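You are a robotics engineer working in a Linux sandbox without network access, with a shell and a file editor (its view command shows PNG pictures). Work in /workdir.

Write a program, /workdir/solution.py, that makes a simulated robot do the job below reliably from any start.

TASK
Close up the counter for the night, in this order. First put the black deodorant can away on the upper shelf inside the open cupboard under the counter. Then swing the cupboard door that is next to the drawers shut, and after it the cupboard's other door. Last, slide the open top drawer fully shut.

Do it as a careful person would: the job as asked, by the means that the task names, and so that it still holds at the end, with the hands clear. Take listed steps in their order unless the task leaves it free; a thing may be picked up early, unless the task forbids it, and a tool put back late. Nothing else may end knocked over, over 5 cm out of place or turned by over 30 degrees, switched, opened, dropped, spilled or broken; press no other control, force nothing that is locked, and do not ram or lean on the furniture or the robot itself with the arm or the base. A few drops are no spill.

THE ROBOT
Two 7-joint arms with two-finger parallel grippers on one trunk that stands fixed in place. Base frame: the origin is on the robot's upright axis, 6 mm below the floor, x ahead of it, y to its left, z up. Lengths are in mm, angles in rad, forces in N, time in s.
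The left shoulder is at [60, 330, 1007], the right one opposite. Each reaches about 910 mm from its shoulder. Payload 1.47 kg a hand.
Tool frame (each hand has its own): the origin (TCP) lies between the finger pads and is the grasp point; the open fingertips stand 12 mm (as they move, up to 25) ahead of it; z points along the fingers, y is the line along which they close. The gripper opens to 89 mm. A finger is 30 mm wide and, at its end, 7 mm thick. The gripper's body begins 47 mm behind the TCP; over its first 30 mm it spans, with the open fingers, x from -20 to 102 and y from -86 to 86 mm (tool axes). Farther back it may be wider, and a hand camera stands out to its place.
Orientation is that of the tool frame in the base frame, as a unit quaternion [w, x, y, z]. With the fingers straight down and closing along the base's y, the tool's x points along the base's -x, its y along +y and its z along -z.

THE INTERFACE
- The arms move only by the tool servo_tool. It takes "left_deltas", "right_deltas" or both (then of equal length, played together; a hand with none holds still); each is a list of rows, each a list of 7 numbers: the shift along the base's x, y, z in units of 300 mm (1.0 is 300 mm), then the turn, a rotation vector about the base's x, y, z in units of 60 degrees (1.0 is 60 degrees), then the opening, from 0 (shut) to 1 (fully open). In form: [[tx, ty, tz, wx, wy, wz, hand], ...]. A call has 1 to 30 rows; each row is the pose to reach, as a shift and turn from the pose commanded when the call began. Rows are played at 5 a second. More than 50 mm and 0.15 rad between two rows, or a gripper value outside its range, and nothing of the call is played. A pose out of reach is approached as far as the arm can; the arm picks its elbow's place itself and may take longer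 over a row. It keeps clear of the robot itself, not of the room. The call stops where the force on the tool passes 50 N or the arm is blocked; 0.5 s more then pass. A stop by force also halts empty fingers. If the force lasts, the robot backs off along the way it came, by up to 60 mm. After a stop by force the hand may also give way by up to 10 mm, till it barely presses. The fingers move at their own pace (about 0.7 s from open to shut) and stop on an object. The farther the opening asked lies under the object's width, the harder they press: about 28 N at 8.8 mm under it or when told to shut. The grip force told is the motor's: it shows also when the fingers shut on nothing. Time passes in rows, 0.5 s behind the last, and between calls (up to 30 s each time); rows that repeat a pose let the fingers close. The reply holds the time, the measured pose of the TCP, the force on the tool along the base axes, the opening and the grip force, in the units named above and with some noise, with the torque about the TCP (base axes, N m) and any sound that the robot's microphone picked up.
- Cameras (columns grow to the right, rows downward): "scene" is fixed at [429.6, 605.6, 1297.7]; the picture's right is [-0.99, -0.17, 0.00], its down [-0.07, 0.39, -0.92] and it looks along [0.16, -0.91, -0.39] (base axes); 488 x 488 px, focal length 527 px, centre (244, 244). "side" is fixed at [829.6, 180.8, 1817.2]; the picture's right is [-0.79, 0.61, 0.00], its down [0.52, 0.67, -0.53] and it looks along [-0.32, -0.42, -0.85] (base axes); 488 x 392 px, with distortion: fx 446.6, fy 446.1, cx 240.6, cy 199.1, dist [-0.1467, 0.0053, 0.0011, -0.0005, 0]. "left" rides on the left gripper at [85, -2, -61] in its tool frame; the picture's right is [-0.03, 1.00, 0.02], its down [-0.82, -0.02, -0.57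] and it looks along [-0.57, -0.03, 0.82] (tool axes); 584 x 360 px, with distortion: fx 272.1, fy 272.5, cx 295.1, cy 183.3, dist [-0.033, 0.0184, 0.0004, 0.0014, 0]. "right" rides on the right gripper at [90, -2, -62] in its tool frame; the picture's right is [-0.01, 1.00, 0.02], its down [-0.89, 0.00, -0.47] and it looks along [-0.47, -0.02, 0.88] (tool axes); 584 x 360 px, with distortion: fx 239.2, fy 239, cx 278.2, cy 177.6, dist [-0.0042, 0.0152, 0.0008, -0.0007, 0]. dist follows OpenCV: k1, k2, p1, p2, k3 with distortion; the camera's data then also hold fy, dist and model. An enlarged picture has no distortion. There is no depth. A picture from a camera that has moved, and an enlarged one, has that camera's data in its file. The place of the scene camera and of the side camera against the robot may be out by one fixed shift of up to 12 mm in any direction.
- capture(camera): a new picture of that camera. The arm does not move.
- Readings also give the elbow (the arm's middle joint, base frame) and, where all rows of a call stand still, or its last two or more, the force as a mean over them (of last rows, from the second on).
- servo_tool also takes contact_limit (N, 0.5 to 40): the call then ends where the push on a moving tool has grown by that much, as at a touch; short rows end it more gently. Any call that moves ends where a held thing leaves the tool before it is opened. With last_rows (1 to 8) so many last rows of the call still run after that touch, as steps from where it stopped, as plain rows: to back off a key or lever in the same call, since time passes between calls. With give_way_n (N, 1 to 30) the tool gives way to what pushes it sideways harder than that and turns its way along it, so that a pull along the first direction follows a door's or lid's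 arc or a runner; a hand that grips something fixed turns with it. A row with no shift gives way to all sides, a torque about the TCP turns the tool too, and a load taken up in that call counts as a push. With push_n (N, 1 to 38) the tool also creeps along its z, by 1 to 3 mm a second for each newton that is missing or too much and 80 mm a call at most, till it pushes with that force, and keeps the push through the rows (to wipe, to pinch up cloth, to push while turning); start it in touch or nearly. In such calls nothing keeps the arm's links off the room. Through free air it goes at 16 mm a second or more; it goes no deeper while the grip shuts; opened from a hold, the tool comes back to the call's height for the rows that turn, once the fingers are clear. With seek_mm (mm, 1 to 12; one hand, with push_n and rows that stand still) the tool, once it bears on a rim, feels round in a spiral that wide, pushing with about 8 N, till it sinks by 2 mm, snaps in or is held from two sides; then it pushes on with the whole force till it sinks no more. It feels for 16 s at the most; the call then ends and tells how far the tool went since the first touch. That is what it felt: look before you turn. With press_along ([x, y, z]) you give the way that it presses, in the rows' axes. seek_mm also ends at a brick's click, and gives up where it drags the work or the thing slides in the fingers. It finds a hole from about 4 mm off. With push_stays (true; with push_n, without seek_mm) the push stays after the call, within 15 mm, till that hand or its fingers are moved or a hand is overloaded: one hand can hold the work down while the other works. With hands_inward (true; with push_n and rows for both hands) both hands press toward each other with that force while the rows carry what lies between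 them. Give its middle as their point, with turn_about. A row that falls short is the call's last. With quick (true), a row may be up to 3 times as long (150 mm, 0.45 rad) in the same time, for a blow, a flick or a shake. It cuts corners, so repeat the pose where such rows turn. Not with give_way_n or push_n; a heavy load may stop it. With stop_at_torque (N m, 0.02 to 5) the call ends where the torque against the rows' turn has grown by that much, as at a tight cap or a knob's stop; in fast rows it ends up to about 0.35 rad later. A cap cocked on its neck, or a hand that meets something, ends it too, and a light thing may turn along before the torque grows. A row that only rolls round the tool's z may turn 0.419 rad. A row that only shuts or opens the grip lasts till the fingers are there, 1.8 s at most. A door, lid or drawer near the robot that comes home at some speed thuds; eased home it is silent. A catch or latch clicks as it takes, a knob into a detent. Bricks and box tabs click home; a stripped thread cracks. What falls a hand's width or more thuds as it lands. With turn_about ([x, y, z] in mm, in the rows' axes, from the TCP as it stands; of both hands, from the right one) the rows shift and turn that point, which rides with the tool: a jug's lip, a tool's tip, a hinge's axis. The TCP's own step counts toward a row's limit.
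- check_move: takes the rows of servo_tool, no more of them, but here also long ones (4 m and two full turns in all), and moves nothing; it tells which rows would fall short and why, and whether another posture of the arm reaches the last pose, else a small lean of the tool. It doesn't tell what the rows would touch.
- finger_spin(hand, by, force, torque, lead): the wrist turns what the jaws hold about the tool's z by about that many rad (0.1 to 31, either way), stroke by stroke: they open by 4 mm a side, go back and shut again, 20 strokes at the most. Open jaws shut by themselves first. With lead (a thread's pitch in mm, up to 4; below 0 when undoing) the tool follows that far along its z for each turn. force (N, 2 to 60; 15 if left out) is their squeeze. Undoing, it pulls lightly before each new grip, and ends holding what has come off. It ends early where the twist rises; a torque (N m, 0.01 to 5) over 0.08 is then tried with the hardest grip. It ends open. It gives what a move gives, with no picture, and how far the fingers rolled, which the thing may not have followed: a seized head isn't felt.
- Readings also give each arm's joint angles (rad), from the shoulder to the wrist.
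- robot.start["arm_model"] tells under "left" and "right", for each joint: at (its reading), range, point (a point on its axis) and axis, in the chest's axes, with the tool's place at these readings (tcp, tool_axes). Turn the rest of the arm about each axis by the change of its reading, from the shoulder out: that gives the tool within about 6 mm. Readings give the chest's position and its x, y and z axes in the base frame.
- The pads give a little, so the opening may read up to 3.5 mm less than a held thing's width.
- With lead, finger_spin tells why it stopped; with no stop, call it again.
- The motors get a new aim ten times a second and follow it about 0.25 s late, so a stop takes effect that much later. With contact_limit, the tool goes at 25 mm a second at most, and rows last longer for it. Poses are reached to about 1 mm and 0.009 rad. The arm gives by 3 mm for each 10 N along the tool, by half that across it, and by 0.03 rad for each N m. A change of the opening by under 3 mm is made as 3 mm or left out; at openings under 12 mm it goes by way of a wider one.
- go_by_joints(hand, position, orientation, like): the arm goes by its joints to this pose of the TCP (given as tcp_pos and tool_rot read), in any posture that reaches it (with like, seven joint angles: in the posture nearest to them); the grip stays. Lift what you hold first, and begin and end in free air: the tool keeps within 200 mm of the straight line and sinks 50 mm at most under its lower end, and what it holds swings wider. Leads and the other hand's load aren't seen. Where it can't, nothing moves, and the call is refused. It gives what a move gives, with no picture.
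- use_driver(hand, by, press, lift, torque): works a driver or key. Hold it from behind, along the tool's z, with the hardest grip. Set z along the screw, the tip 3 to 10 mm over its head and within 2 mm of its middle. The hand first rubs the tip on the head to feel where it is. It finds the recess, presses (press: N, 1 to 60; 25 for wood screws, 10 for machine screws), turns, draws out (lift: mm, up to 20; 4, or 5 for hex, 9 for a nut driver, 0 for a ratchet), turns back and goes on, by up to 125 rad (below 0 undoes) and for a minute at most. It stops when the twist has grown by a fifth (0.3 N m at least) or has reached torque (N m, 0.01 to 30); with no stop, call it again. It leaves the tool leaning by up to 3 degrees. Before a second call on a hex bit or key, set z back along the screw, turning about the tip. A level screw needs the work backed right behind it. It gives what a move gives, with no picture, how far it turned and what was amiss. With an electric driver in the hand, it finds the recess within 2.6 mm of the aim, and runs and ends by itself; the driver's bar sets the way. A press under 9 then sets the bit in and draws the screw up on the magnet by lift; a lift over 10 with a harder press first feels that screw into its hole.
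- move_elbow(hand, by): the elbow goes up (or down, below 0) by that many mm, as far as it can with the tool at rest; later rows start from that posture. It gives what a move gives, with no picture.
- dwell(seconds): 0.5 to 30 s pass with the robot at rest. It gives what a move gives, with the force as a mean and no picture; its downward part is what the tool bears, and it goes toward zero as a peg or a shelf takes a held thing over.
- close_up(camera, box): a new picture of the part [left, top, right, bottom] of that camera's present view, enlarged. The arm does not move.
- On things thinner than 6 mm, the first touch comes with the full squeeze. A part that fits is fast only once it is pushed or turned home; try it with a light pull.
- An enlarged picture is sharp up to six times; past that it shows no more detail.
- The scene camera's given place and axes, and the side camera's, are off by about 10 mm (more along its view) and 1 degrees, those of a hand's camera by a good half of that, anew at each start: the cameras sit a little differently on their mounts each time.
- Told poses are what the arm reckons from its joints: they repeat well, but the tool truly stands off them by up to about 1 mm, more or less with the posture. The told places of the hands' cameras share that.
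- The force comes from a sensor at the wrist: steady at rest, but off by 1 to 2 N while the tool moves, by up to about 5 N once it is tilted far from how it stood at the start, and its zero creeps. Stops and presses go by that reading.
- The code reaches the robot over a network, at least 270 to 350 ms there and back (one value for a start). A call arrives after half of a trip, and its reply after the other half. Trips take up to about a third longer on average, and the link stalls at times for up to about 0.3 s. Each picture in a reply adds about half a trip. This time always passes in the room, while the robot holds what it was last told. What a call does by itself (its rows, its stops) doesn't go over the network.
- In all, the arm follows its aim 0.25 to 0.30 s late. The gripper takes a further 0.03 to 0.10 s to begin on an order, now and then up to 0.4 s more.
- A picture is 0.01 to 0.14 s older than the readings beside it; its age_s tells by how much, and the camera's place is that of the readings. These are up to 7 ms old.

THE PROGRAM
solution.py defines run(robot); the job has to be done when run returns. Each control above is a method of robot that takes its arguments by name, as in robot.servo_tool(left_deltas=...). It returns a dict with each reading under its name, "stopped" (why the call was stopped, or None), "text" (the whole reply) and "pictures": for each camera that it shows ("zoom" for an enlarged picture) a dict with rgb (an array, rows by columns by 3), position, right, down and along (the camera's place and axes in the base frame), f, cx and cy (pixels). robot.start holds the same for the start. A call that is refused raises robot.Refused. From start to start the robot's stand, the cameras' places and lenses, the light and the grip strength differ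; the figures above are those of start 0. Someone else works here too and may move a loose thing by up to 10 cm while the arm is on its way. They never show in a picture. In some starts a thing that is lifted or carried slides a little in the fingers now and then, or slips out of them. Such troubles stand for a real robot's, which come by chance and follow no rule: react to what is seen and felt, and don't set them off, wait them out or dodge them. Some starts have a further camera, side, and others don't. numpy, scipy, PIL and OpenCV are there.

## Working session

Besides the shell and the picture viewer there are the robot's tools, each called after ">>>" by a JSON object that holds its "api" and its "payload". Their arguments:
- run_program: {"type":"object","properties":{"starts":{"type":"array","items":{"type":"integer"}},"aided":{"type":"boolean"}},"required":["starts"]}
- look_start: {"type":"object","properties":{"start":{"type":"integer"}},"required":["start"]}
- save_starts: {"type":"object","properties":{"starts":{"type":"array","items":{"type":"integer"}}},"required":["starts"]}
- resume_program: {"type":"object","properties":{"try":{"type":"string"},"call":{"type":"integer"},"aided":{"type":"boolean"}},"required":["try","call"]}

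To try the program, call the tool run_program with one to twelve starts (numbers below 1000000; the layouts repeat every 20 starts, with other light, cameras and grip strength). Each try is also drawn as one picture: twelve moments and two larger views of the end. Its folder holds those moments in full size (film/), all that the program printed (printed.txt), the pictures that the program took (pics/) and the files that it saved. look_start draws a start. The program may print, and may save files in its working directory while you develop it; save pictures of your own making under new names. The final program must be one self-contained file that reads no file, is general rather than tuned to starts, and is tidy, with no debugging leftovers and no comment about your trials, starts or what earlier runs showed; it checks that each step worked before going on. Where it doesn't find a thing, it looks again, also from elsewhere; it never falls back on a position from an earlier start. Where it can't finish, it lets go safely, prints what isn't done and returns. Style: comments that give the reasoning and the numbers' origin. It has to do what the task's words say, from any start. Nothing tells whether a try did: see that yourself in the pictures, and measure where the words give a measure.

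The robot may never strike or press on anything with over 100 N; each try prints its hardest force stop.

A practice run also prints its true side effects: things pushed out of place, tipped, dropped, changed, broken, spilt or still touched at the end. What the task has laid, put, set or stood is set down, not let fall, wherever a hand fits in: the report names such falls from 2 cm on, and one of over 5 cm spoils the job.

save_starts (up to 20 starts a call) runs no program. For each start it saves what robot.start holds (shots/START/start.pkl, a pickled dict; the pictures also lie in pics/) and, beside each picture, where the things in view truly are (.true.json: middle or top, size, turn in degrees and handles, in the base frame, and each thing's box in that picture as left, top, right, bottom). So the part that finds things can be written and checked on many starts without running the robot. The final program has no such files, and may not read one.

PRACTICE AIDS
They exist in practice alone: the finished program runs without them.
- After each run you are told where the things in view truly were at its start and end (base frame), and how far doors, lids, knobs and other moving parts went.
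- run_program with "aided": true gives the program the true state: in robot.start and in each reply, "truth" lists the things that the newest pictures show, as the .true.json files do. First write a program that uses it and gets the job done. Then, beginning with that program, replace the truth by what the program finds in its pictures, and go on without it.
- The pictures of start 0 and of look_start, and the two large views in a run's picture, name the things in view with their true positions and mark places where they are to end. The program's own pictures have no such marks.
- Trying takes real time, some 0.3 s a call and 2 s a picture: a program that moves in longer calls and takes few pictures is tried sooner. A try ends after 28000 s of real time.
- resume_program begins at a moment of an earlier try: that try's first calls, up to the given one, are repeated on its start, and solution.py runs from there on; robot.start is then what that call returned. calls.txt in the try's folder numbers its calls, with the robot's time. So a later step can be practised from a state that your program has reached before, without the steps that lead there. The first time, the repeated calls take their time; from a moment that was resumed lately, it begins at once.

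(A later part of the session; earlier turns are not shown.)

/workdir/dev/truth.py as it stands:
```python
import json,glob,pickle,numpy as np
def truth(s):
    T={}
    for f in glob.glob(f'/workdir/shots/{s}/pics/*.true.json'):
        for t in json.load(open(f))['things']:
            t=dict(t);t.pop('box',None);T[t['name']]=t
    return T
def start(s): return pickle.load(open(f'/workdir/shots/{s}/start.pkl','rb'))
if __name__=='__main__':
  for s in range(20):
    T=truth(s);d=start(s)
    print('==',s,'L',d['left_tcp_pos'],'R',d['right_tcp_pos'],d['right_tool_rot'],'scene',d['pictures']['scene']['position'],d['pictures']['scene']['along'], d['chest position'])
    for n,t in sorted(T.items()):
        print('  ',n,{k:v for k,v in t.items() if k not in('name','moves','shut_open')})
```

View /workdir/out/m_right0.png

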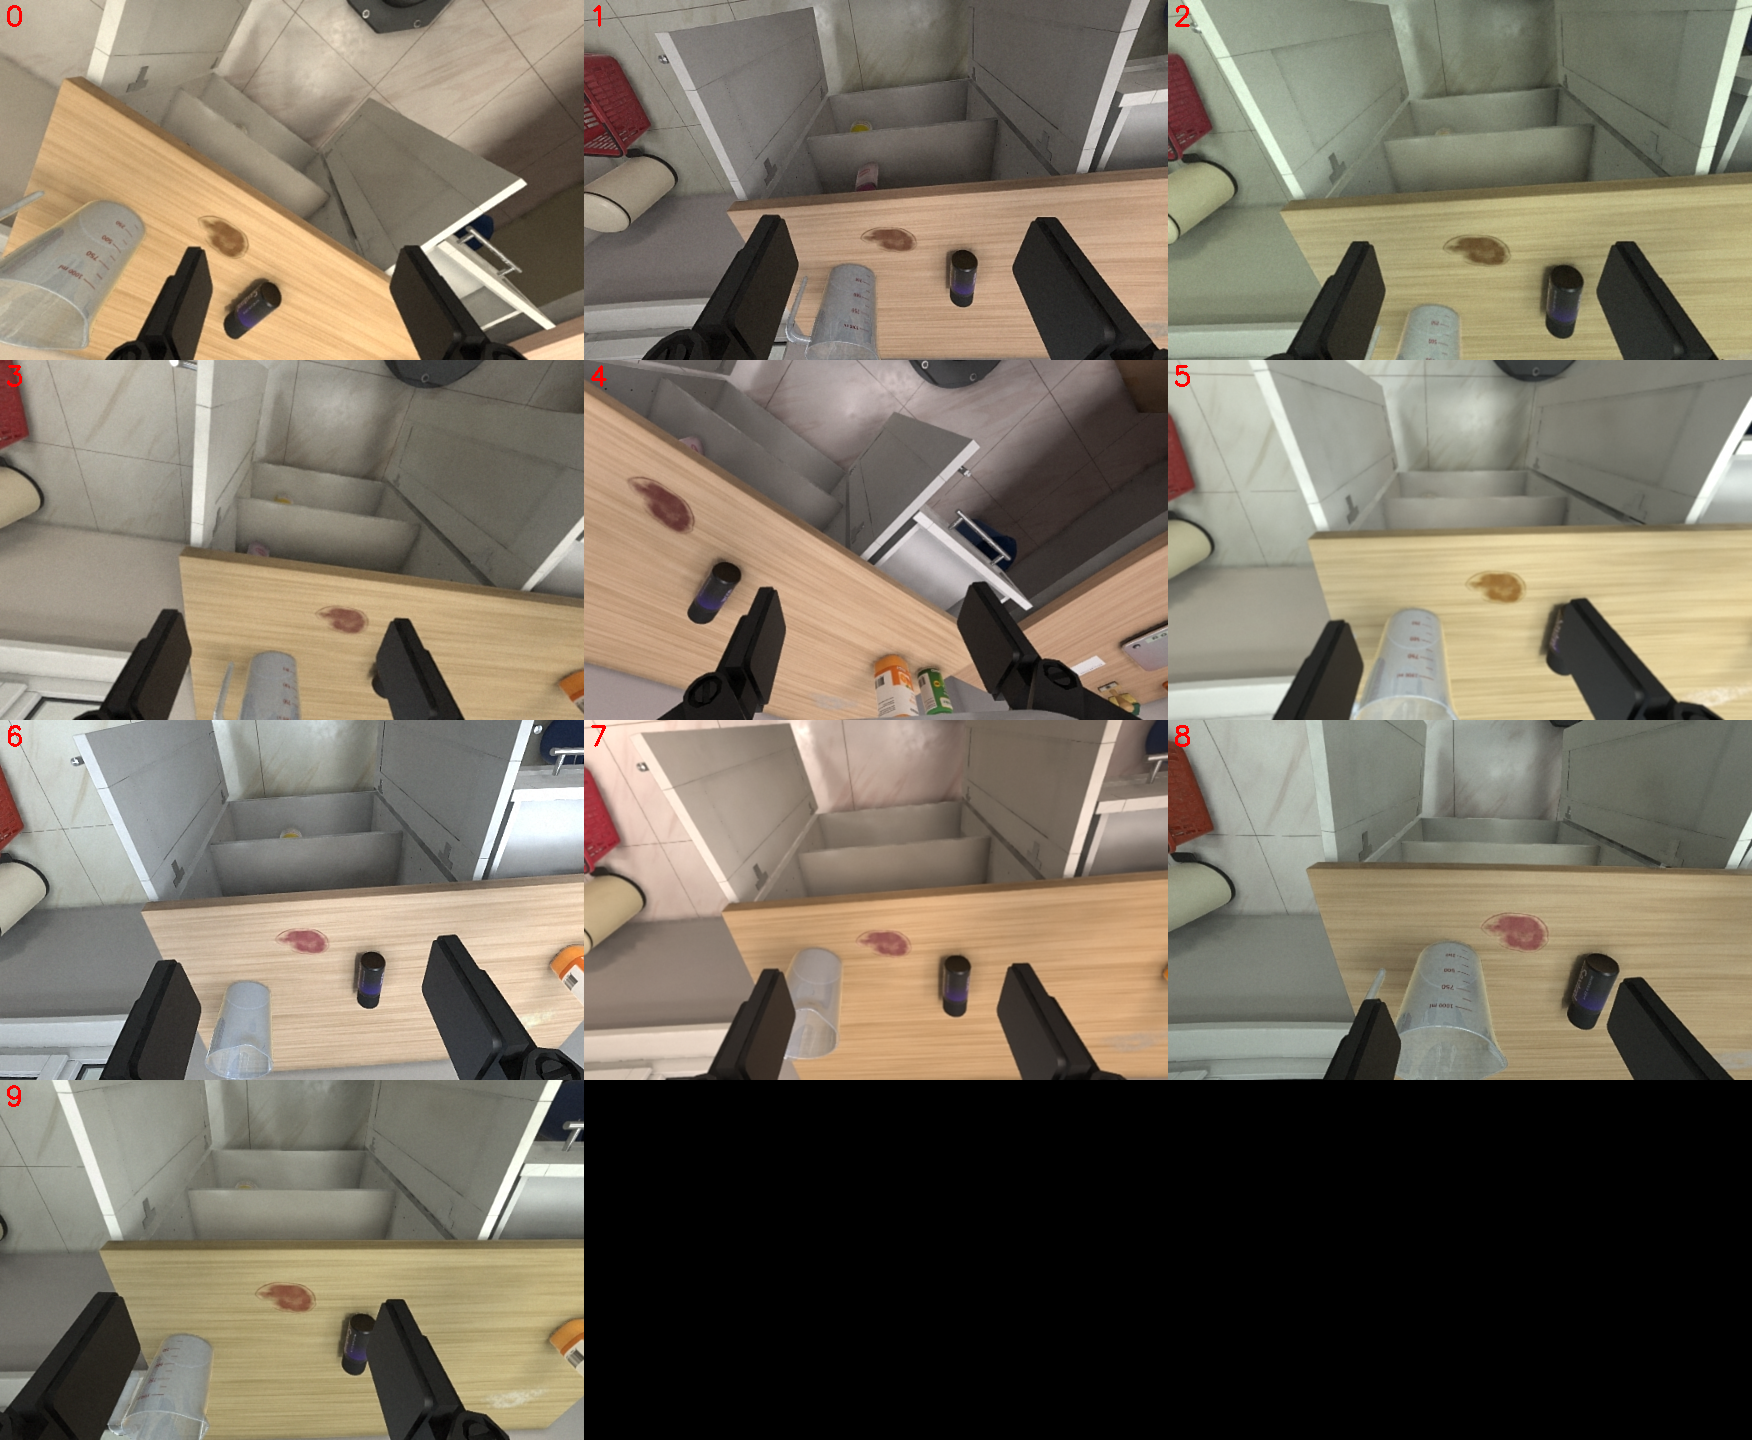

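View /workdir/out/m_left0.png

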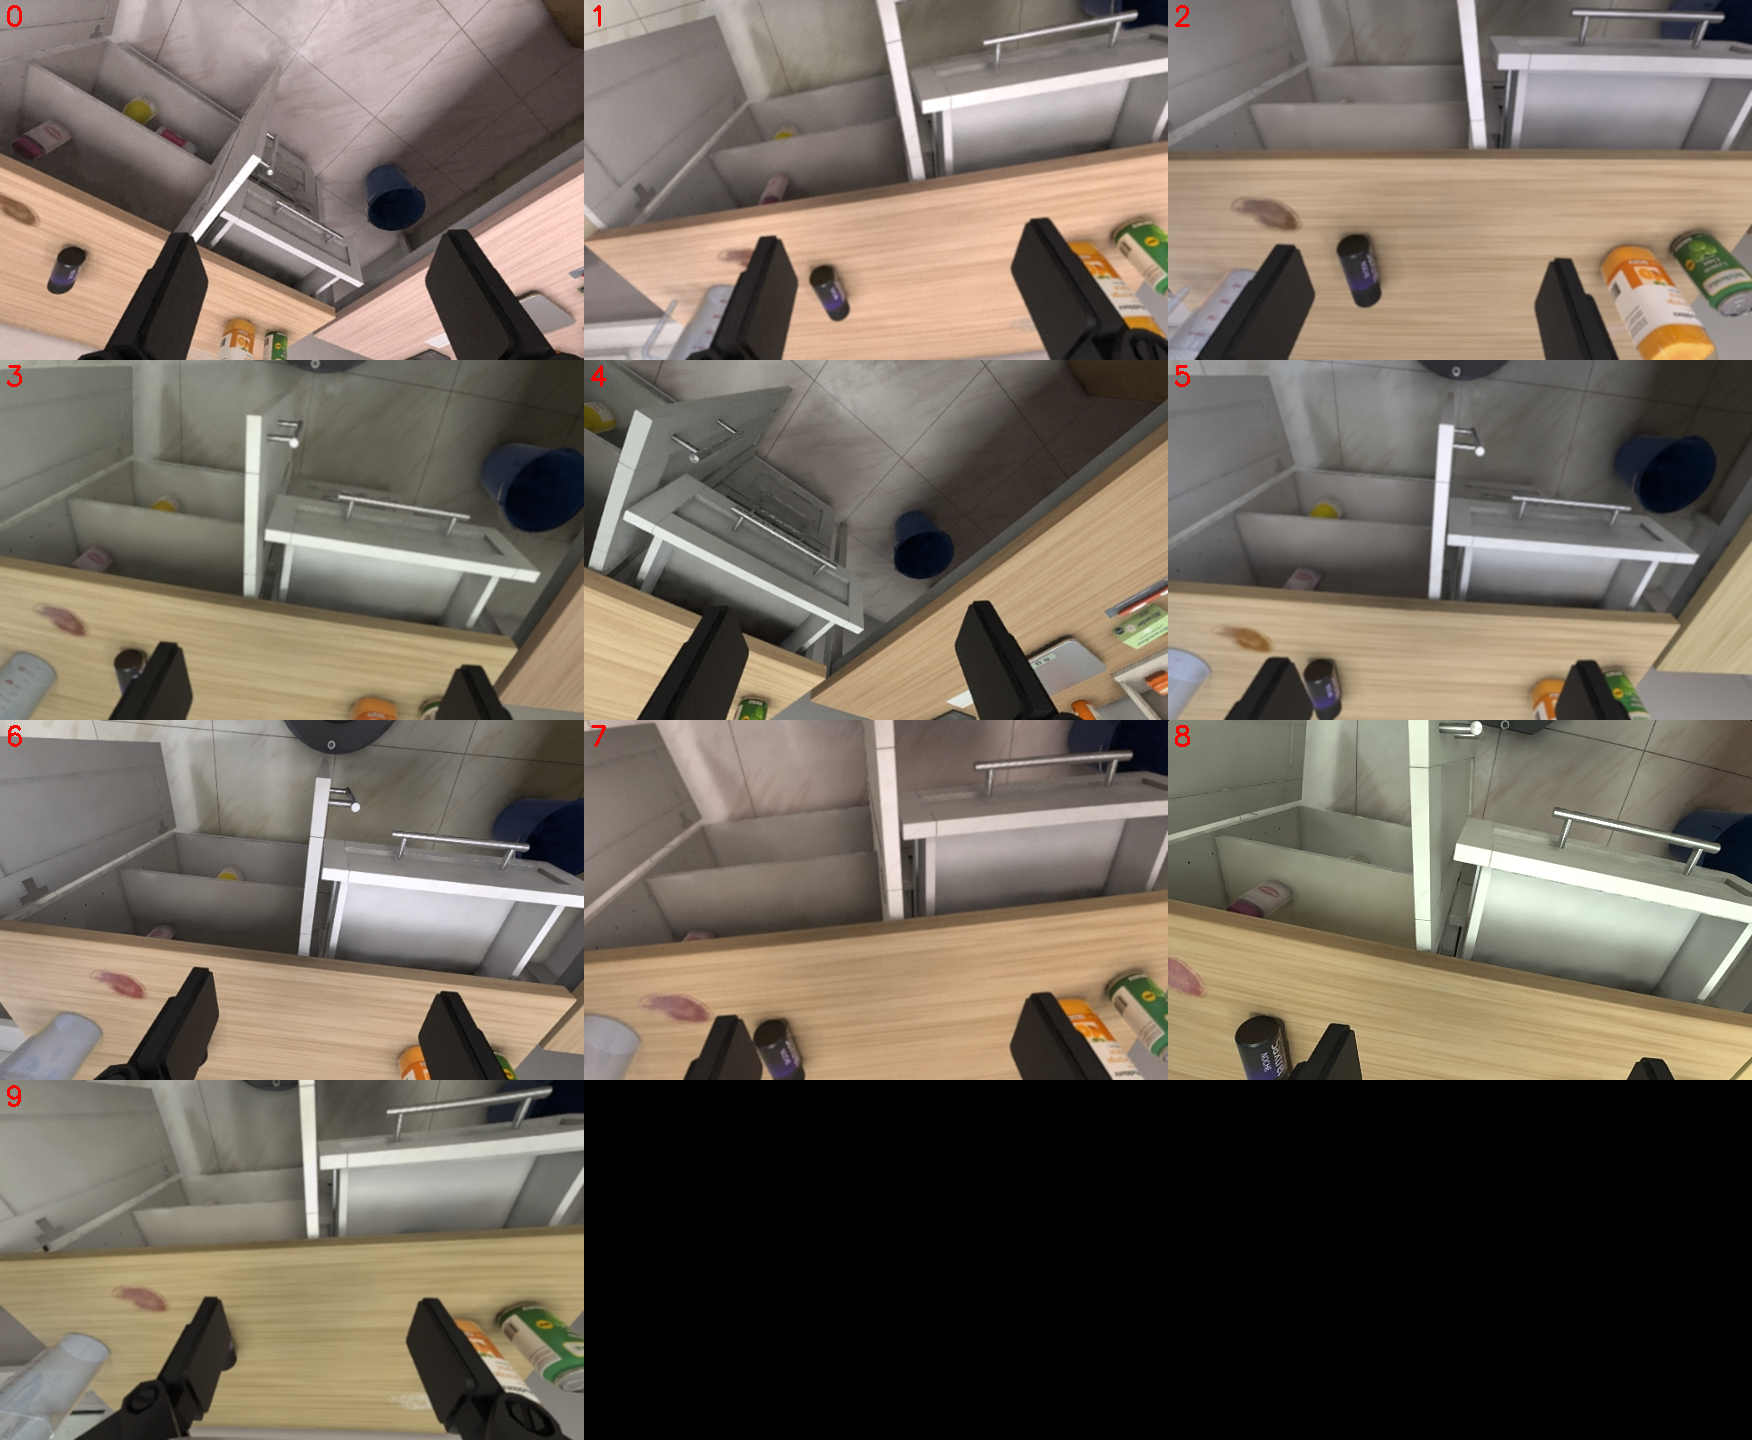

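```bash
cd /workdir; cat > dev/frame.py <<'E'
from truth import *
np.set_printoptions(precision=0,suppress=True)
def cabframe(T):
    L=np.array(T['left stock cupboard door']['pivot']);R=np.array(T['right stock cupboard door']['pivot'])
    o=(L+R)/2; v=(L-R);w=np.linalg.norm(v);v/=w; u=np.array([v[1],-v[0],0])
    return o,np.array([u,v,[0,0,1]]),w
if __name__=='__main__':
  for s in range(20):
    T=truth(s);o,M,w=cabframe(T)
    f=lambda p:M@(np.array(p)-o)
    print(s,'o',o,'yaw %.1f'%np.degrees(np.arctan2(M[0,1],M[0,0])),'w %.0f'%w,'can',f(T['deodorant can']['centre']),'foot',T['deodorant can']['foot_top_z'][0]-o[2],'drawer h',f(T['top drawer unit drawer']['handles'][0]),T['top drawer unit drawer']['now'],'shR',f([60,-330,1007]),'shL',f([60,330,1007]),'jug',f(T['measuring jug']['centre']) if 'measuring jug' in T else '')
  T=truth(4);o,M,w=cabframe(T)
  for n in ['left stock cupboard door','right stock cupboard door']: print(f(T[n]['centre']),f(T[n]['handles'][0]),f(T[n]['pivot']))
  T=truth(0);o,M,w=cabframe(T);print(f(T['top stock cupboard shelf']['top']))
E
cd dev; python3 frame.py
```

```text
0 o [ 520. -516.  515.] yaw -38.9 w 595 can [156. 101. 414.] foot 389.0 drawer h [-189.  500.  288.] 150.0 shR [-474. -144.  492.] shL [-888.  370.  492.] jug [ 144. -193.  463.]
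1 o [ 547. -200.  503.] yaw 6.2 w 595 can [154. 100. 413.] foot 389.0 drawer h [-188.  500.  287.] 150.0 shR [-498.  -77.  504.] shL [-427.  579.  504.] jug 
2 o [ 516. -128.  519.] yaw 3.8 w 594 can [156. 100. 414.] foot 389.0 drawer h [-188.  500.  287.] 150.0 shR [-468. -172.  488.] shL [-424.  486.  488.] jug [ 231. -135.  463.]
3 o [ 540. -391.  503.] yaw -6.4 w 596 can [157. 100. 415.] foot 390.0 drawer h [-189.  500.  288.] 150.0 shR [-484.    7.  504.] shL [-557.  663.  504.] jug [ 213. -143.  463.]
4 o [ 391. -673.  504.] yaw -38.7 w 595 can [157. 100. 415.] foot 390.0 drawer h [-202.  500.  288.] 163.8 shR [-473.   61.  503.] shL [-886.  576.  503.] jug 
5 o [ 554. -344.  507.] yaw -3.9 w 594 can [158. 100. 415.] foot 389.0 drawer h [-188.  500.  287.] 150.0 shR [-494.  -20.  500.] shL [-538.  639.  500.] jug [ 143. -179.  463.]
6 o [ 542. -326.  501.] yaw -1.8 w 595 can [155. 101. 414.] foot 390.0 drawer h [-224.  500.  288.] 185.1 shR [-482.  -19.  506.] shL [-503.  641.  506.] jug 
7 o [ 500. -220.  512.] yaw 2.9 w 596 can [156. 100. 414.] foot 390.0 drawer h [-188.  500.  288.] 150.0 shR [-445.  -88.  495.] shL [-412.  571.  495.] jug [ 123. -168.  463.]
8 o [ 505. -399.  512.] yaw -6.4 w 596 can [157. 100. 414.] foot 389.0 drawer h [-200.  500.  287.] 161.9 shR [-450.   19.  495.] shL [-523.  675.  495.] jug [ 124. -140.  463.]
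9 o [ 506. -154.  505.] yaw 2.4 w 596 can [154. 100. 413.] foot 389.0 drawer h [-189.  500.  287.] 150.0 shR [-452. -157.  502.] shL [-425.  503.  502.] jug 
10 o [ 518. -175.  503.] yaw 1.8 w 594 can [154. 100. 413.] foot 389.0 drawer h [-188.  500.  287.] 150.0 shR [-463. -140.  504.] shL [-442.  519.  504.] jug [ 165. -182.  463.]
11 o [ 524. -340.  511.] yaw -6.3 w 595 can [157. 100. 415.] foot 389.0 drawer h [-188.  500.  287.] 150.0 shR [-462.  -41.  496.] shL [-534.  615.  496.] jug 
12 o [ 514. -246.  505.] yaw 5.7 w 595 can [157. 101. 415.] foot 390.0 drawer h [-199.  500.  288.] 160.9 shR [-460.  -39.  502.] shL [-394.  618.  502.] jug 
13 o [ 513. -290.  505.] yaw -6.2 w 595 can [157.  99. 415.] foot 389.0 drawer h [-188.  500.  287.] 150.0 shR [-446.  -88.  502.] shL [-517.  568.  502.] jug [ 213. -209.  463.]
14 o [ 523. -292.  511.] yaw -3.3 w 595 can [154. 100. 413.] foot 389.0 drawer h [-188.  500.  287.] 150.0 shR [-460.  -64.  496.] shL [-498.  595.  496.] jug [ 162. -120.  463.]
15 o [ 530. -114.  503.] yaw -3.9 w 595 can [155. 101. 413.] foot 389.0 drawer h [-189.  499.  287.] 150.0 shR [-454. -247.  504.] shL [-499.  411.  504.] jug [ 226. -129.  463.]
16 o [ 536. -279.  502.] yaw -1.1 w 594 can [155. 100. 414.] foot 389.0 drawer h [-189.  500.  287.] 150.0 shR [-475.  -60.  505.] shL [-488.  600.  505.] jug [ 208. -211.  463.]
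17 o [ 520. -224.  510.] yaw 5.1 w 595 can [157. 100. 415.] foot 389.0 drawer h [-218.  500.  288.] 179.0 shR [-468.  -65.  497.] shL [-409.  592.  497.] jug 
18 o [ 547. -282.  501.] yaw -1.0 w 595 can [156. 100. 414.] foot 389.0 drawer h [-198.  500.  287.] 160.2 shR [-486.  -56.  506.] shL [-497.  604.  506.] jug 
19 o [ 520. -222.  517.] yaw 5.1 w 594 can [157. 100. 414.] foot 389.0 drawer h [-188.  501.  287.] 150.0 shR [-467.  -67.  490.] shL [-408.  591.  490.] jug 
[-149.  288.    2.] [-261.  335.  238.] [ -0. 297.   0.]
[-148. -289.    2.] [-260. -336.  238.] [   0. -297.    0.]
[297.   0.  11.]
```

```bash
cd /workdir/dev; cat > lib.py <<'E'
import numpy as np, cv2
from scipy.spatial.transform import Rotation as Rot
def project(p,P):
    P=np.atleast_2d(P)-p['position']
    z=P@p['along'];x=P@p['right']/z;y=P@p['down']/z
    k1,k2,p1,p2,k3=p['dist'] if p.get('dist') is not None else (0,0,0,0,0)
    r2=x*x+y*y;g=1+k1*r2+k2*r2**2+k3*r2**3
    xd=x*g+2*p1*x*y+p2*(r2+2*x*x);yd=y*g+p1*(r2+2*y*y)+2*p2*x*y
    return np.c_[p['f']*xd+p['cx'],p.get('fy',p['f'])*yd+p['cy']],(z>20)&(r2<3)
def ray(p,uv):
    K=np.array([[p['f'],0,p['cx']],[0,p.get('fy',p['f']),p['cy']],[0,0,1.]])
    d=np.array(p['dist'],float) if p.get('dist') is not None else np.zeros(5)
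    n=cv2.undistortPoints(np.array(uv,float).reshape(-1,1,2),K,d).reshape(-1,2)
    return n[:,:1]*p['right']+n[:,1:]*p['down']+p['along']
def onz(p,uv,z):
    r=ray(p,uv);return p['position']+r*((z-p['position'][2])/r[:,2:])
def line(im,p,a,b,sc=1,col=(0,0,255)):
    t=np.linspace(0,1,40)[:,None];uv,ok=project(p,np.array(a)*(1-t)+np.array(b)*t)
    for i in range(39):
        if ok[i] and ok[i+1] and i%2==0: cv2.line(im,tuple((uv[i]*sc*16-8).astype(int).tolist()),tuple((uv[i+1]*sc*16-8).astype(int).tolist()),col,1,cv2.LINE_AA,4)
def boxedges(lo,hi):
    E=[]
    for ax in range(3):
        for i in (0,1):
            for j in (0,1):
                a=np.array(lo,float);o=[k for k in range(3) if k!=ax]
                a[o[0]]=(lo,hi)[i][o[0]];a[o[1]]=(lo,hi)[j][o[1]];b=a.copy();b[ax]=hi[ax];E.append((a,b))
    return E
def bgr(p,sc=1):
    return cv2.resize(np.ascontiguousarray(p['rgb'][...,::-1]).astype(np.uint8),None,fx=sc,fy=sc,interpolation=cv2.INTER_CUBIC)
def mont(ims,nc):
    H=max(i.shape[0] for i in ims);W=max(i.shape[1] for i in ims);nr=(len(ims)+nc-1)//nc
    M=np.zeros((H*nr,W*nc,3),np.uint8)
    for k,i in enumerate(ims): M[k//nc*H:k//nc*H+i.shape[0],k%nc*W:k%nc*W+i.shape[1]]=i
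    return M
def fk(m,q):
    R=np.eye(3);t=np.zeros(3);out=[]
    for i in range(7):
        a=np.array(m['axis'][i]);a/=np.linalg.norm(a);p=np.array(m['point'][i])
        r=Rot.from_rotvec(a*(q[i]-m['at'][i])).as_matrix()
        t=t+R@(p-r@p);R=R@r;out.append((R,t))
    return out
E
cat > t1.py <<'E'
from lib import *;from truth import *
np.set_printoptions(precision=2,suppress=True,linewidth=200)
for s in [0,1,4]:
  d=start(s)
  for h in ['left','right']:
    m=d['arm_model'][h];F=fk(m,np.zeros(7))
    print(s,h,np.array(m['at']))
    for i,(R,t) in enumerate(F): print('  ',R@m['point'][i]+t,R@m['axis'][i])
    print('  tcp',R@m['tcp']+t,(R@np.array(m['tool_axes']).T).T.ravel())
for s in range(20):
  d=start(s);o=[]
  for h in ['left','right']:
    p=d['pictures'][h];q=d[h+'_tool_rot'];R=Rot.from_quat(q[1:]+q[:1]).as_matrix()
    o+=[R.T@(p['position']-d[h+'_tcp_pos']),R.T@p['along'],p['f'],p['rgb'].shape[:2]]
  print(s,*o,np.array(d['right_joint angles']),np.array(d['left_joint angles']))
E
python3 t1.py
```

```text
0 left [ 0.81  0.01  0.12  1.26 -0.    1.87 -2.2 ]
   [ 60. 330.   0.] [ 0.  0. -1.]
   [ 60. 330.   0.] [0. 1. 0.]
   [ 60.02 330.04 293.02] [-0. -0. -1.]
   [112.52 330.03 292.99] [ 0.  1. -0.]
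   [ 34.97 330.03 635.53] [-0. -0. -1.]
   [ 34.97 330.03 635.53] [0. 1. 0.]
   [-40.96 330.04 732.53] [-0. -0. -1.]
  tcp [-40.93 330.06 882.33] [-1.  0.  0. -0. -1.  0.  0.  0.  1.]
0 right [-1.08 -0.49  0.46  1.97  0.21  1.62  2.49]
   [  60. -330.    0.] [0. 0. 1.]
   [  60. -330.    0.] [ 0.  1. -0.]
   [  59.97 -330.01  292.97] [ 0. -0.  1.]
   [ 112.52 -330.03  293.04] [0. 1. 0.]
   [  35.03 -330.01  635.57] [-0. -0.  1.]
   [  35.03 -330.01  635.57] [0. 1. 0.]
   [ -40.98 -330.07  732.6 ] [-0. -0.  1.]
  tcp [ -40.94 -330.11  882.4 ] [-1.  0. -0. -0. -1. -0. -0. -0.  1.]
1 left [ 0.74 -0.26  0.09  1.81  0.02  1.6  -2.31]
   [ 60. 330.   0.] [ 0.  0. -1.]
   [ 60. 330.   0.] [-0.  1. -0.]
   [ 59.98 330.02 293.04] [-0. -0. -1.]
   [112.51 329.98 293.03] [-0.  1. -0.]
   [ 35.05 330.03 635.53] [ 0. -0. -1.]
   [ 35.05 330.03 635.53] [-0.  1. -0.]
   [-40.95 329.95 732.44] [ 0. -0. -1.]
  tcp [-40.87 329.94 882.24] [-1. -0. -0.  0. -1.  0. -0.  0.  1.]
1 right [ 1.09 -0.66 -0.41  2.02 -0.24  1.74 -2.43]
   [  60. -330.    0.] [0. 0. 1.]
   [  60. -330.    0.] [-0.  1. -0.]
   [  60.03 -330.03  293.01] [-0. -0.  1.]
   [ 112.45 -330.05  293.  ] [-0.  1.  0.]
   [  34.87 -330.05  635.53] [-0. -0.  1.]
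   [  34.87 -330.05  635.53] [0. 1. 0.]
   [ -41.15 -330.11  732.51] [-0. -0.  1.]
  tcp [ -41.22 -330.18  882.31] [-1.  0. -0. -0. -1. -0. -0. -0.  1.]
4 left [ 0.7   0.08  0.15  1.57 -0.01  1.5  -2.29]
   [ 60. 330.   0.] [ 0.  0. -1.]
   [ 60. 330.   0.] [-0.  1.  0.]
   [ 60.03 330.03 293.03] [-0.  0. -1.]
   [112.49 329.98 293.01] [-0.  1. -0.]
   [ 34.96 329.97 635.54] [ 0. -0. -1.]
   [ 34.96 329.97 635.54] [-0.  1.  0.]
   [-40.99 329.95 732.51] [ 0.  0. -1.]
  tcp [-40.95 329.94 882.31] [-1. -0. -0.  0. -1. -0. -0. -0.  1.]
4 right [-1.02 -0.5   0.44  1.88  0.21  1.72  2.55]
   [  60. -330.    0.] [0. 0. 1.]
   [  60. -330.    0.] [-0.  1. -0.]
   [  59.97 -330.    293.03] [0. 0. 1.]
   [ 112.53 -330.06  293.01] [-0.  1. -0.]
   [  34.98 -330.03  635.5 ] [-0.  0.  1.]
   [  34.98 -330.03  635.5 ] [-0.  1. -0.]
   [ -41.07 -330.04  732.55] [-0. -0.  1.]
  tcp [ -41.13 -330.12  882.35] [-1. -0. -0.  0. -1. -0. -0. -0.  1.]
0 [ 86.4   -1.41 -60.7 ] [-0.57 -0.03  0.82] 272.1 (360, 584) [ 90.42  -2.4  -61.32] [-0.47 -0.02  0.88] 239.2 (360, 584) [-1.08 -0.49  0.46  1.97  0.21  1.62  2.49] [ 0.81  0.01  0.12  1.26 -0.    1.87 -2.2 ]
1 [ 95.    -0.79 -61.6 ] [-0.59 -0.05  0.81] 281.2 (360, 584) [ 87.82  -4.32 -57.52] [-0.57 -0.04  0.82] 260.2 (360, 584) [ 1.09 -0.66 -0.41  2.02 -0.24  1.74 -2.43] [ 0.74 -0.26  0.09  1.81  0.02  1.59 -2.31]
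2 [ 86.77   6.47 -59.27] [-0.56  0.04  0.83] 292.9 (360, 584) [ 88.6  -3.9 -59.8] [-0.52 -0.03  0.86] 270.1 (360, 584) [ 1.13 -0.44 -0.43  1.93 -0.18  1.61 -2.41] [ 0.67 -0.25 -0.05  1.71 -0.01  1.68 -2.52]
3 [ 88.69  -5.98 -57.8 ] [-0.51 -0.06  0.86] 321.4 (360, 584) [ 89.4  -5.  -61.9] [-0.55  0.02  0.84] 249.3 (360, 584) [-0.94 -0.4   0.26  1.96  0.1   1.57  2.44] [ 0.84 -0.09  0.07  1.48  0.01  1.75 -2.23]
4 [ 92.8    1.59 -61.6 ] [-0.54  0.04  0.84] 250.5 (360, 584) [ 86.04  -6.33 -61.23] [-0.53  0.04  0.85] 242.3 (360, 584) [-1.02 -0.5   0.45  1.89  0.21  1.72  2.55] [ 0.7   0.07  0.15  1.57 -0.01  1.5  -2.29]
5 [ 91.2    1.68 -56.6 ] [-0.52  0.03  0.85] 283.4 (360, 584) [ 84.5    0.22 -58.3 ] [-0.46  0.02  0.89] 233.6 (360, 584) [-1.34 -0.34  0.84  1.77  0.25  1.59  2.62] [ 0.87 -0.05  0.08  1.5   0.    1.69 -2.19]
6 [ 95.9   -2.11 -63.3 ] [-0.51 -0.04  0.86] 270.5 (360, 584) [ 89.   -0.2 -59.2] [-0.58 -0.03  0.82] 290.3 (360, 584) [-1.12 -0.77  0.46  1.79  0.36  2.04  2.53] [ 0.83 -0.11  0.1   1.67  0.01  1.58 -2.21]
7 [ 93.4  -0.7 -59.5] [-0.53  0.03  0.85] 309.9 (360, 584) [ 87.21  -2.53 -55.1 ] [-0.53 -0.04  0.85] 285.3 (360, 584) [ 1.22 -0.64 -0.44  1.75 -0.28  1.97 -2.4 ] [ 0.59 -0.27  0.22  1.81  0.06  1.59 -2.34]
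8 [ 94.1  -1.9 -59.7] [-0.47 -0.03  0.88] 303.6 (360, 584) [ 90.8  -6.4 -62.2] [-0.49 -0.03  0.87] 241.8 (360, 584) [-1.46 -0.35  0.87  1.76  0.26  1.61  2.53] [ 0.76  0.08  0.1   1.54 -0.01  1.52 -2.29]
9 [ 92.1  -0.7 -59.8] [-0.56 -0.07  0.83] 238.1 (360, 584) [ 86.1    2.08 -60.6 ] [-0.57  0.06  0.82] 289.4 (360, 584) [ 1.22 -0.64 -0.46  1.89 -0.28  1.83 -2.37] [ 0.97 -0.36 -0.31  1.91 -0.11  1.58 -2.46]
10 [ 85.3  -4.8 -57.3] [-0.46  0.05  0.89] 283.2 (360, 584) [ 88.6  -2.4 -57.5] [-0.49 -0.    0.87] 272.9 (360, 584) [ 1.22 -0.65 -0.45  1.88 -0.28  1.85 -2.38] [ 0.64 -0.14  0.02  1.51  0.    1.77 -2.49]
11 [ 88.08  -1.24 -60.07] [-0.52 -0.01  0.85] 233.3 (360, 584) [ 88.51  -4.62 -60.  ] [-0.45  0.03  0.89] 248.8 (360, 584) [-1.02 -0.71  0.41  2.    0.27  1.8   2.5 ] [ 0.6   0.02  0.18  1.44 -0.    1.68 -2.36]
12 [ 88.5   2.7 -61.8] [-0.5   0.06  0.86] 227.9 (360, 584) [ 91.88  -6.5  -61.78] [-0.56 -0.03  0.83] 248.6 (360, 584) [ 1.07 -0.81 -0.52  1.97 -0.39  1.88 -2.57] [ 0.72 -0.1   0.15  1.43  0.02  1.82 -2.27]
13 [ 87.21  -4.67 -60.93] [-0.46  0.04  0.89] 240.9 (360, 584) [ 91.9  -4.5 -59.3] [-0.51 -0.04  0.86] 267.9 (360, 584) [-1.48 -0.38  0.88  1.7   0.29  1.69  2.53] [ 0.61  0.03  0.18  1.43 -0.01  1.68 -2.35]
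14 [ 93.36  -1.79 -63.13] [-0.49 -0.06  0.87] 285.6 (360, 584) [ 88.8   0.3 -55.9] [-0.55 -0.05  0.84] 280.5 (360, 584) [ 1.55 -0.92 -0.79  1.85 -0.65  1.95 -2.42] [ 0.64  0.04  0.18  1.54 -0.01  1.57 -2.32]
15 [ 89.48  -3.32 -61.78] [-0.5  -0.02  0.86] 262.5 (360, 584) [ 88.1    2.08 -59.4 ] [-0.45  0.03  0.89] 297.8 (360, 584) [ 1.14 -0.53 -0.44  1.98 -0.22  1.65 -2.41] [ 0.99 -0.49 -0.34  1.95 -0.16  1.66 -2.47]
16 [ 89.9   7.2 -61.8] [-0.48  0.07  0.88] 267.6 (360, 584) [ 89.5   -4.32 -59.59] [-0.57  0.03  0.82] 272.3 (360, 584) [-1.27 -0.55  0.71  1.81  0.35  1.75  2.58] [-1.71 -0.37  0.98  1.5   0.31  1.84  2.46]
17 [ 89.4   6.  -58.3] [-0.54 -0.04  0.84] 263.2 (360, 584) [ 93.11   3.51 -62.1 ] [-0.53  0.03  0.85] 288.5 (360, 584) [ 1.2  -0.63 -0.43  1.73 -0.27  1.98 -2.4 ] [ 0.73 -0.21 -0.07  1.72 -0.01  1.63 -2.48]
18 [ 86.4   5.9 -57.1] [-0.55  0.06  0.83] 235.7 (360, 584) [ 91.68  -0.8  -60.88] [-0.57  0.06  0.82] 230.6 (360, 584) [ 1.16 -0.73 -0.39  1.82 -0.28  2.   -2.4 ] [ 0.62  0.04  0.18  1.45 -0.01  1.65 -2.34]
19 [ 88.1   -1.08 -58.5 ] [-0.54  0.04  0.84] 299.5 (360, 584) [ 91.6   0.7 -55.4] [-0.48  0.02  0.88] 303.9 (360, 584) [ 1.09 -0.73 -0.41  2.07 -0.27  1.76 -2.41] [ 0.7  -0.17 -0.03  1.65 -0.01  1.67 -2.47]
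```

```bash
cd /workdir/dev; cat > t2.py <<'E'
from lib import *;from truth import *;from frame import cabframe
import sys
def edges(T):
    E=boxedges([-25,-315,360.5],[590,715,390.5])+boxedges([35,-277,-7],[559,277,11])
    for n,sg in (('left',1),('right',-1)):
        a=np.radians(T[n+' stock cupboard door']['now'])
        e=np.array([-np.sin(a),-sg*np.cos(a),0]);nn=np.array([np.cos(a),-sg*np.sin(a),0])
        for A,B in boxedges([0,0,-357],[297,18,357]):
            g=lambda A:np.array([0,sg*297.5,A[2]])+A[0]*e+A[1]*nn
            E.append((g(A),g(B)))
    x=T['top drawer unit drawer']['now']
    E+=boxedges([-x,302,215],[-x+18,698,357])
    return E
def draw(s,cam,sc=2):
    T=truth(s);o,M,w=cabframe(T);p=start(s)['pictures'][cam];im=bgr(p,sc)
    for a,b in edges(T): line(im,p,o+a@M,o+b@M,sc)
    for a,b in boxedges([-140,-470,690],[160,470,740]): line(im,p,a,b,sc,(0,255,0))
    return im
if __name__=='__main__':
    cv2.imwrite('../out/a.png',mont([draw(5,'scene'),draw(6,'right'),draw(14,'scene'),draw(5,'left')],2))
E
python3 t2.py
```

```text
(no output)
```

View /workdir/out/a.png

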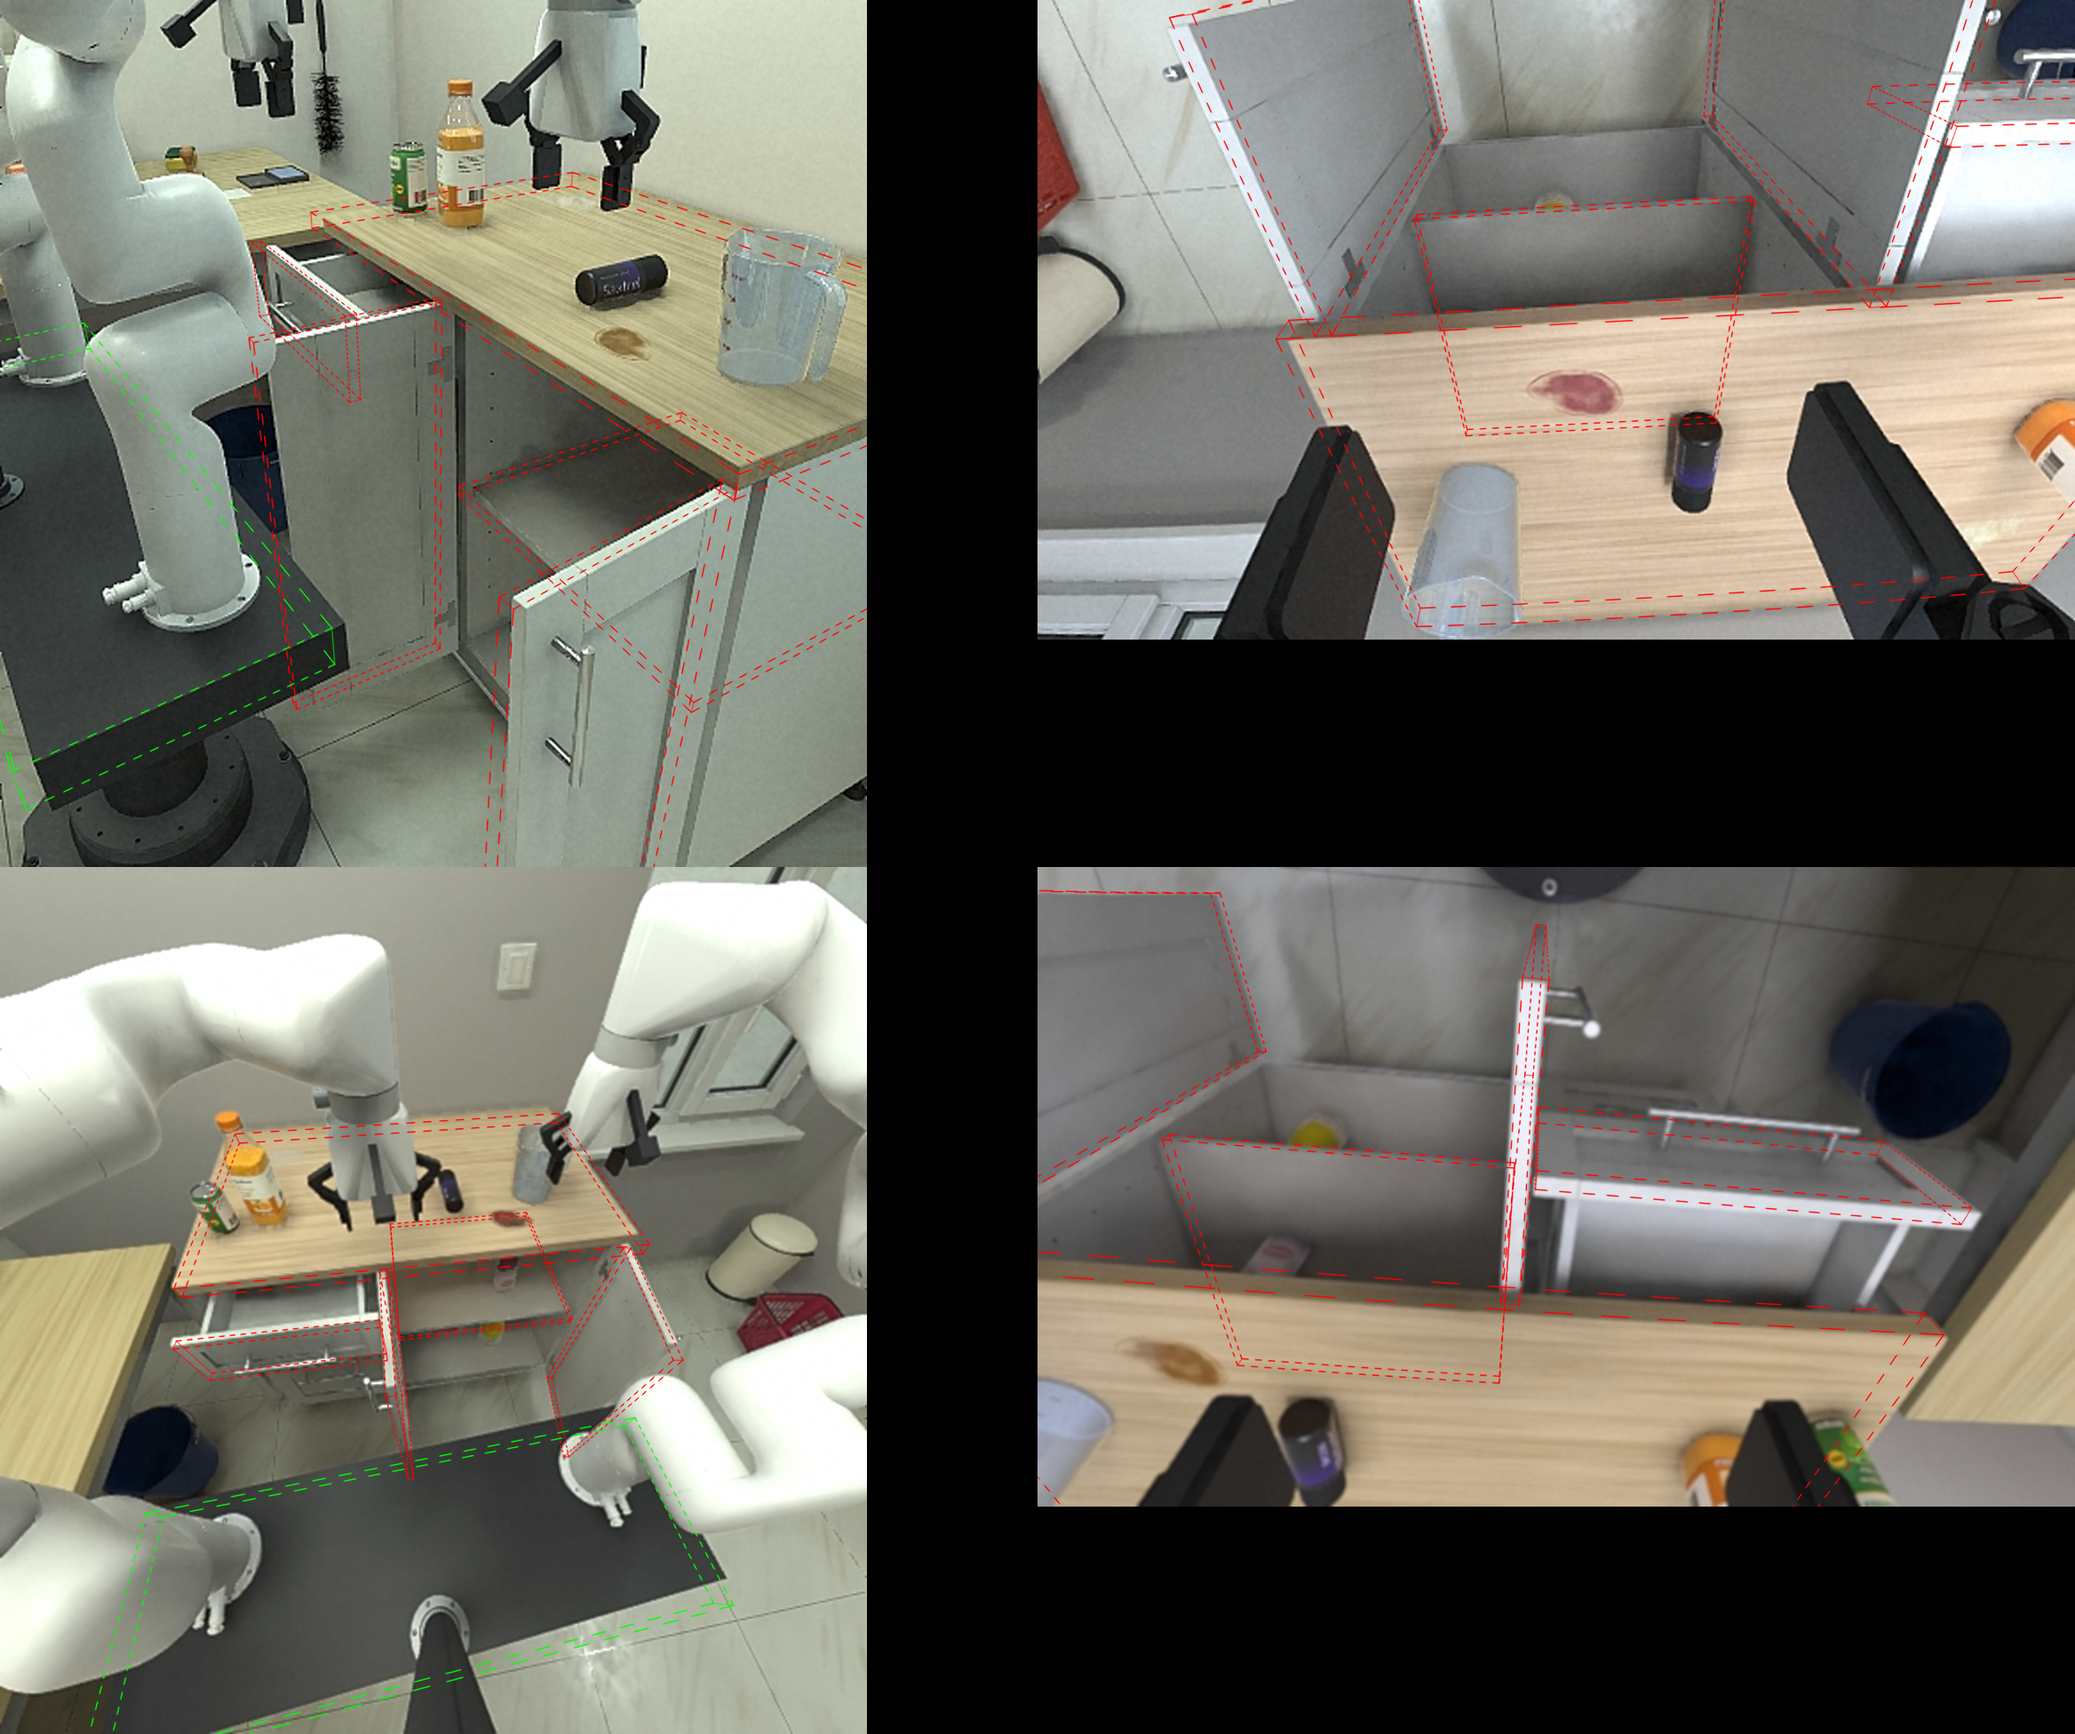

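```bash
cd /workdir/dev; cat > t3.py <<'E'
from lib import *;from truth import *
# link index (moves with joints 0..i), point at q=0 relative to shoulder, radius
S=[(0,(0,0,0),52),(1,(0,75,0),52),(1,(0,70,60),45),(1,(0,35,115),48),(1,(0,0,150),48),(2,(0,0,200),46),(2,(25,10,245),46),(2,(52,10,293),48),
(3,(52,-55,293),48),(3,(20,-50,345),42),(3,(-15,-20,395),44),(3,(-25,0,440),42),(4,(-25,0,490),42),(4,(-25,15,540),42),(4,(-25,50,585),35),(4,(-25,55,635),42),
(5,(-25,0,635),45),(5,(-101,0,640),45),(5,(-101,0,690),42),(6,(-101,0,740),42),(6,(-101,0,795),48)]
def spheres(d,h,q=None):
    m=d['arm_model'][h];F0=fk(m,np.zeros(7));F=fk(m,m['at'] if q is None else q);sh=np.array(m['point'][0]);o=[]
    for i,p,r in S:
        P=F0[i][0].T@(sh+p-F0[i][1]);o.append((F[i][0]@P+F[i][1]+d['chest position'],r))
    return o
def drawsph(im,p,sp,sc):
    for P,r in sp:
        uv,ok=project(p,P)
        if ok[0]: cv2.circle(im,tuple((uv[0]*sc).astype(int).tolist()),int(r*p['f']/((P-p['position'])@p['along'])*sc),(0,0,255),1,cv2.LINE_AA)
if __name__=='__main__':
  ims=[]
  for s,c in [(6,'scene'),(8,'scene'),(11,'scene'),(10,'scene')]:
    d=start(s);p=d['pictures'][c];im=bgr(p,2)
    for h in ['left','right']: drawsph(im,p,spheres(d,h),2)
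    ims.append(im[:700])
  cv2.imwrite('../out/a.png',mont(ims,2))
E
python3 t3.py
```

```text
(no output)
```

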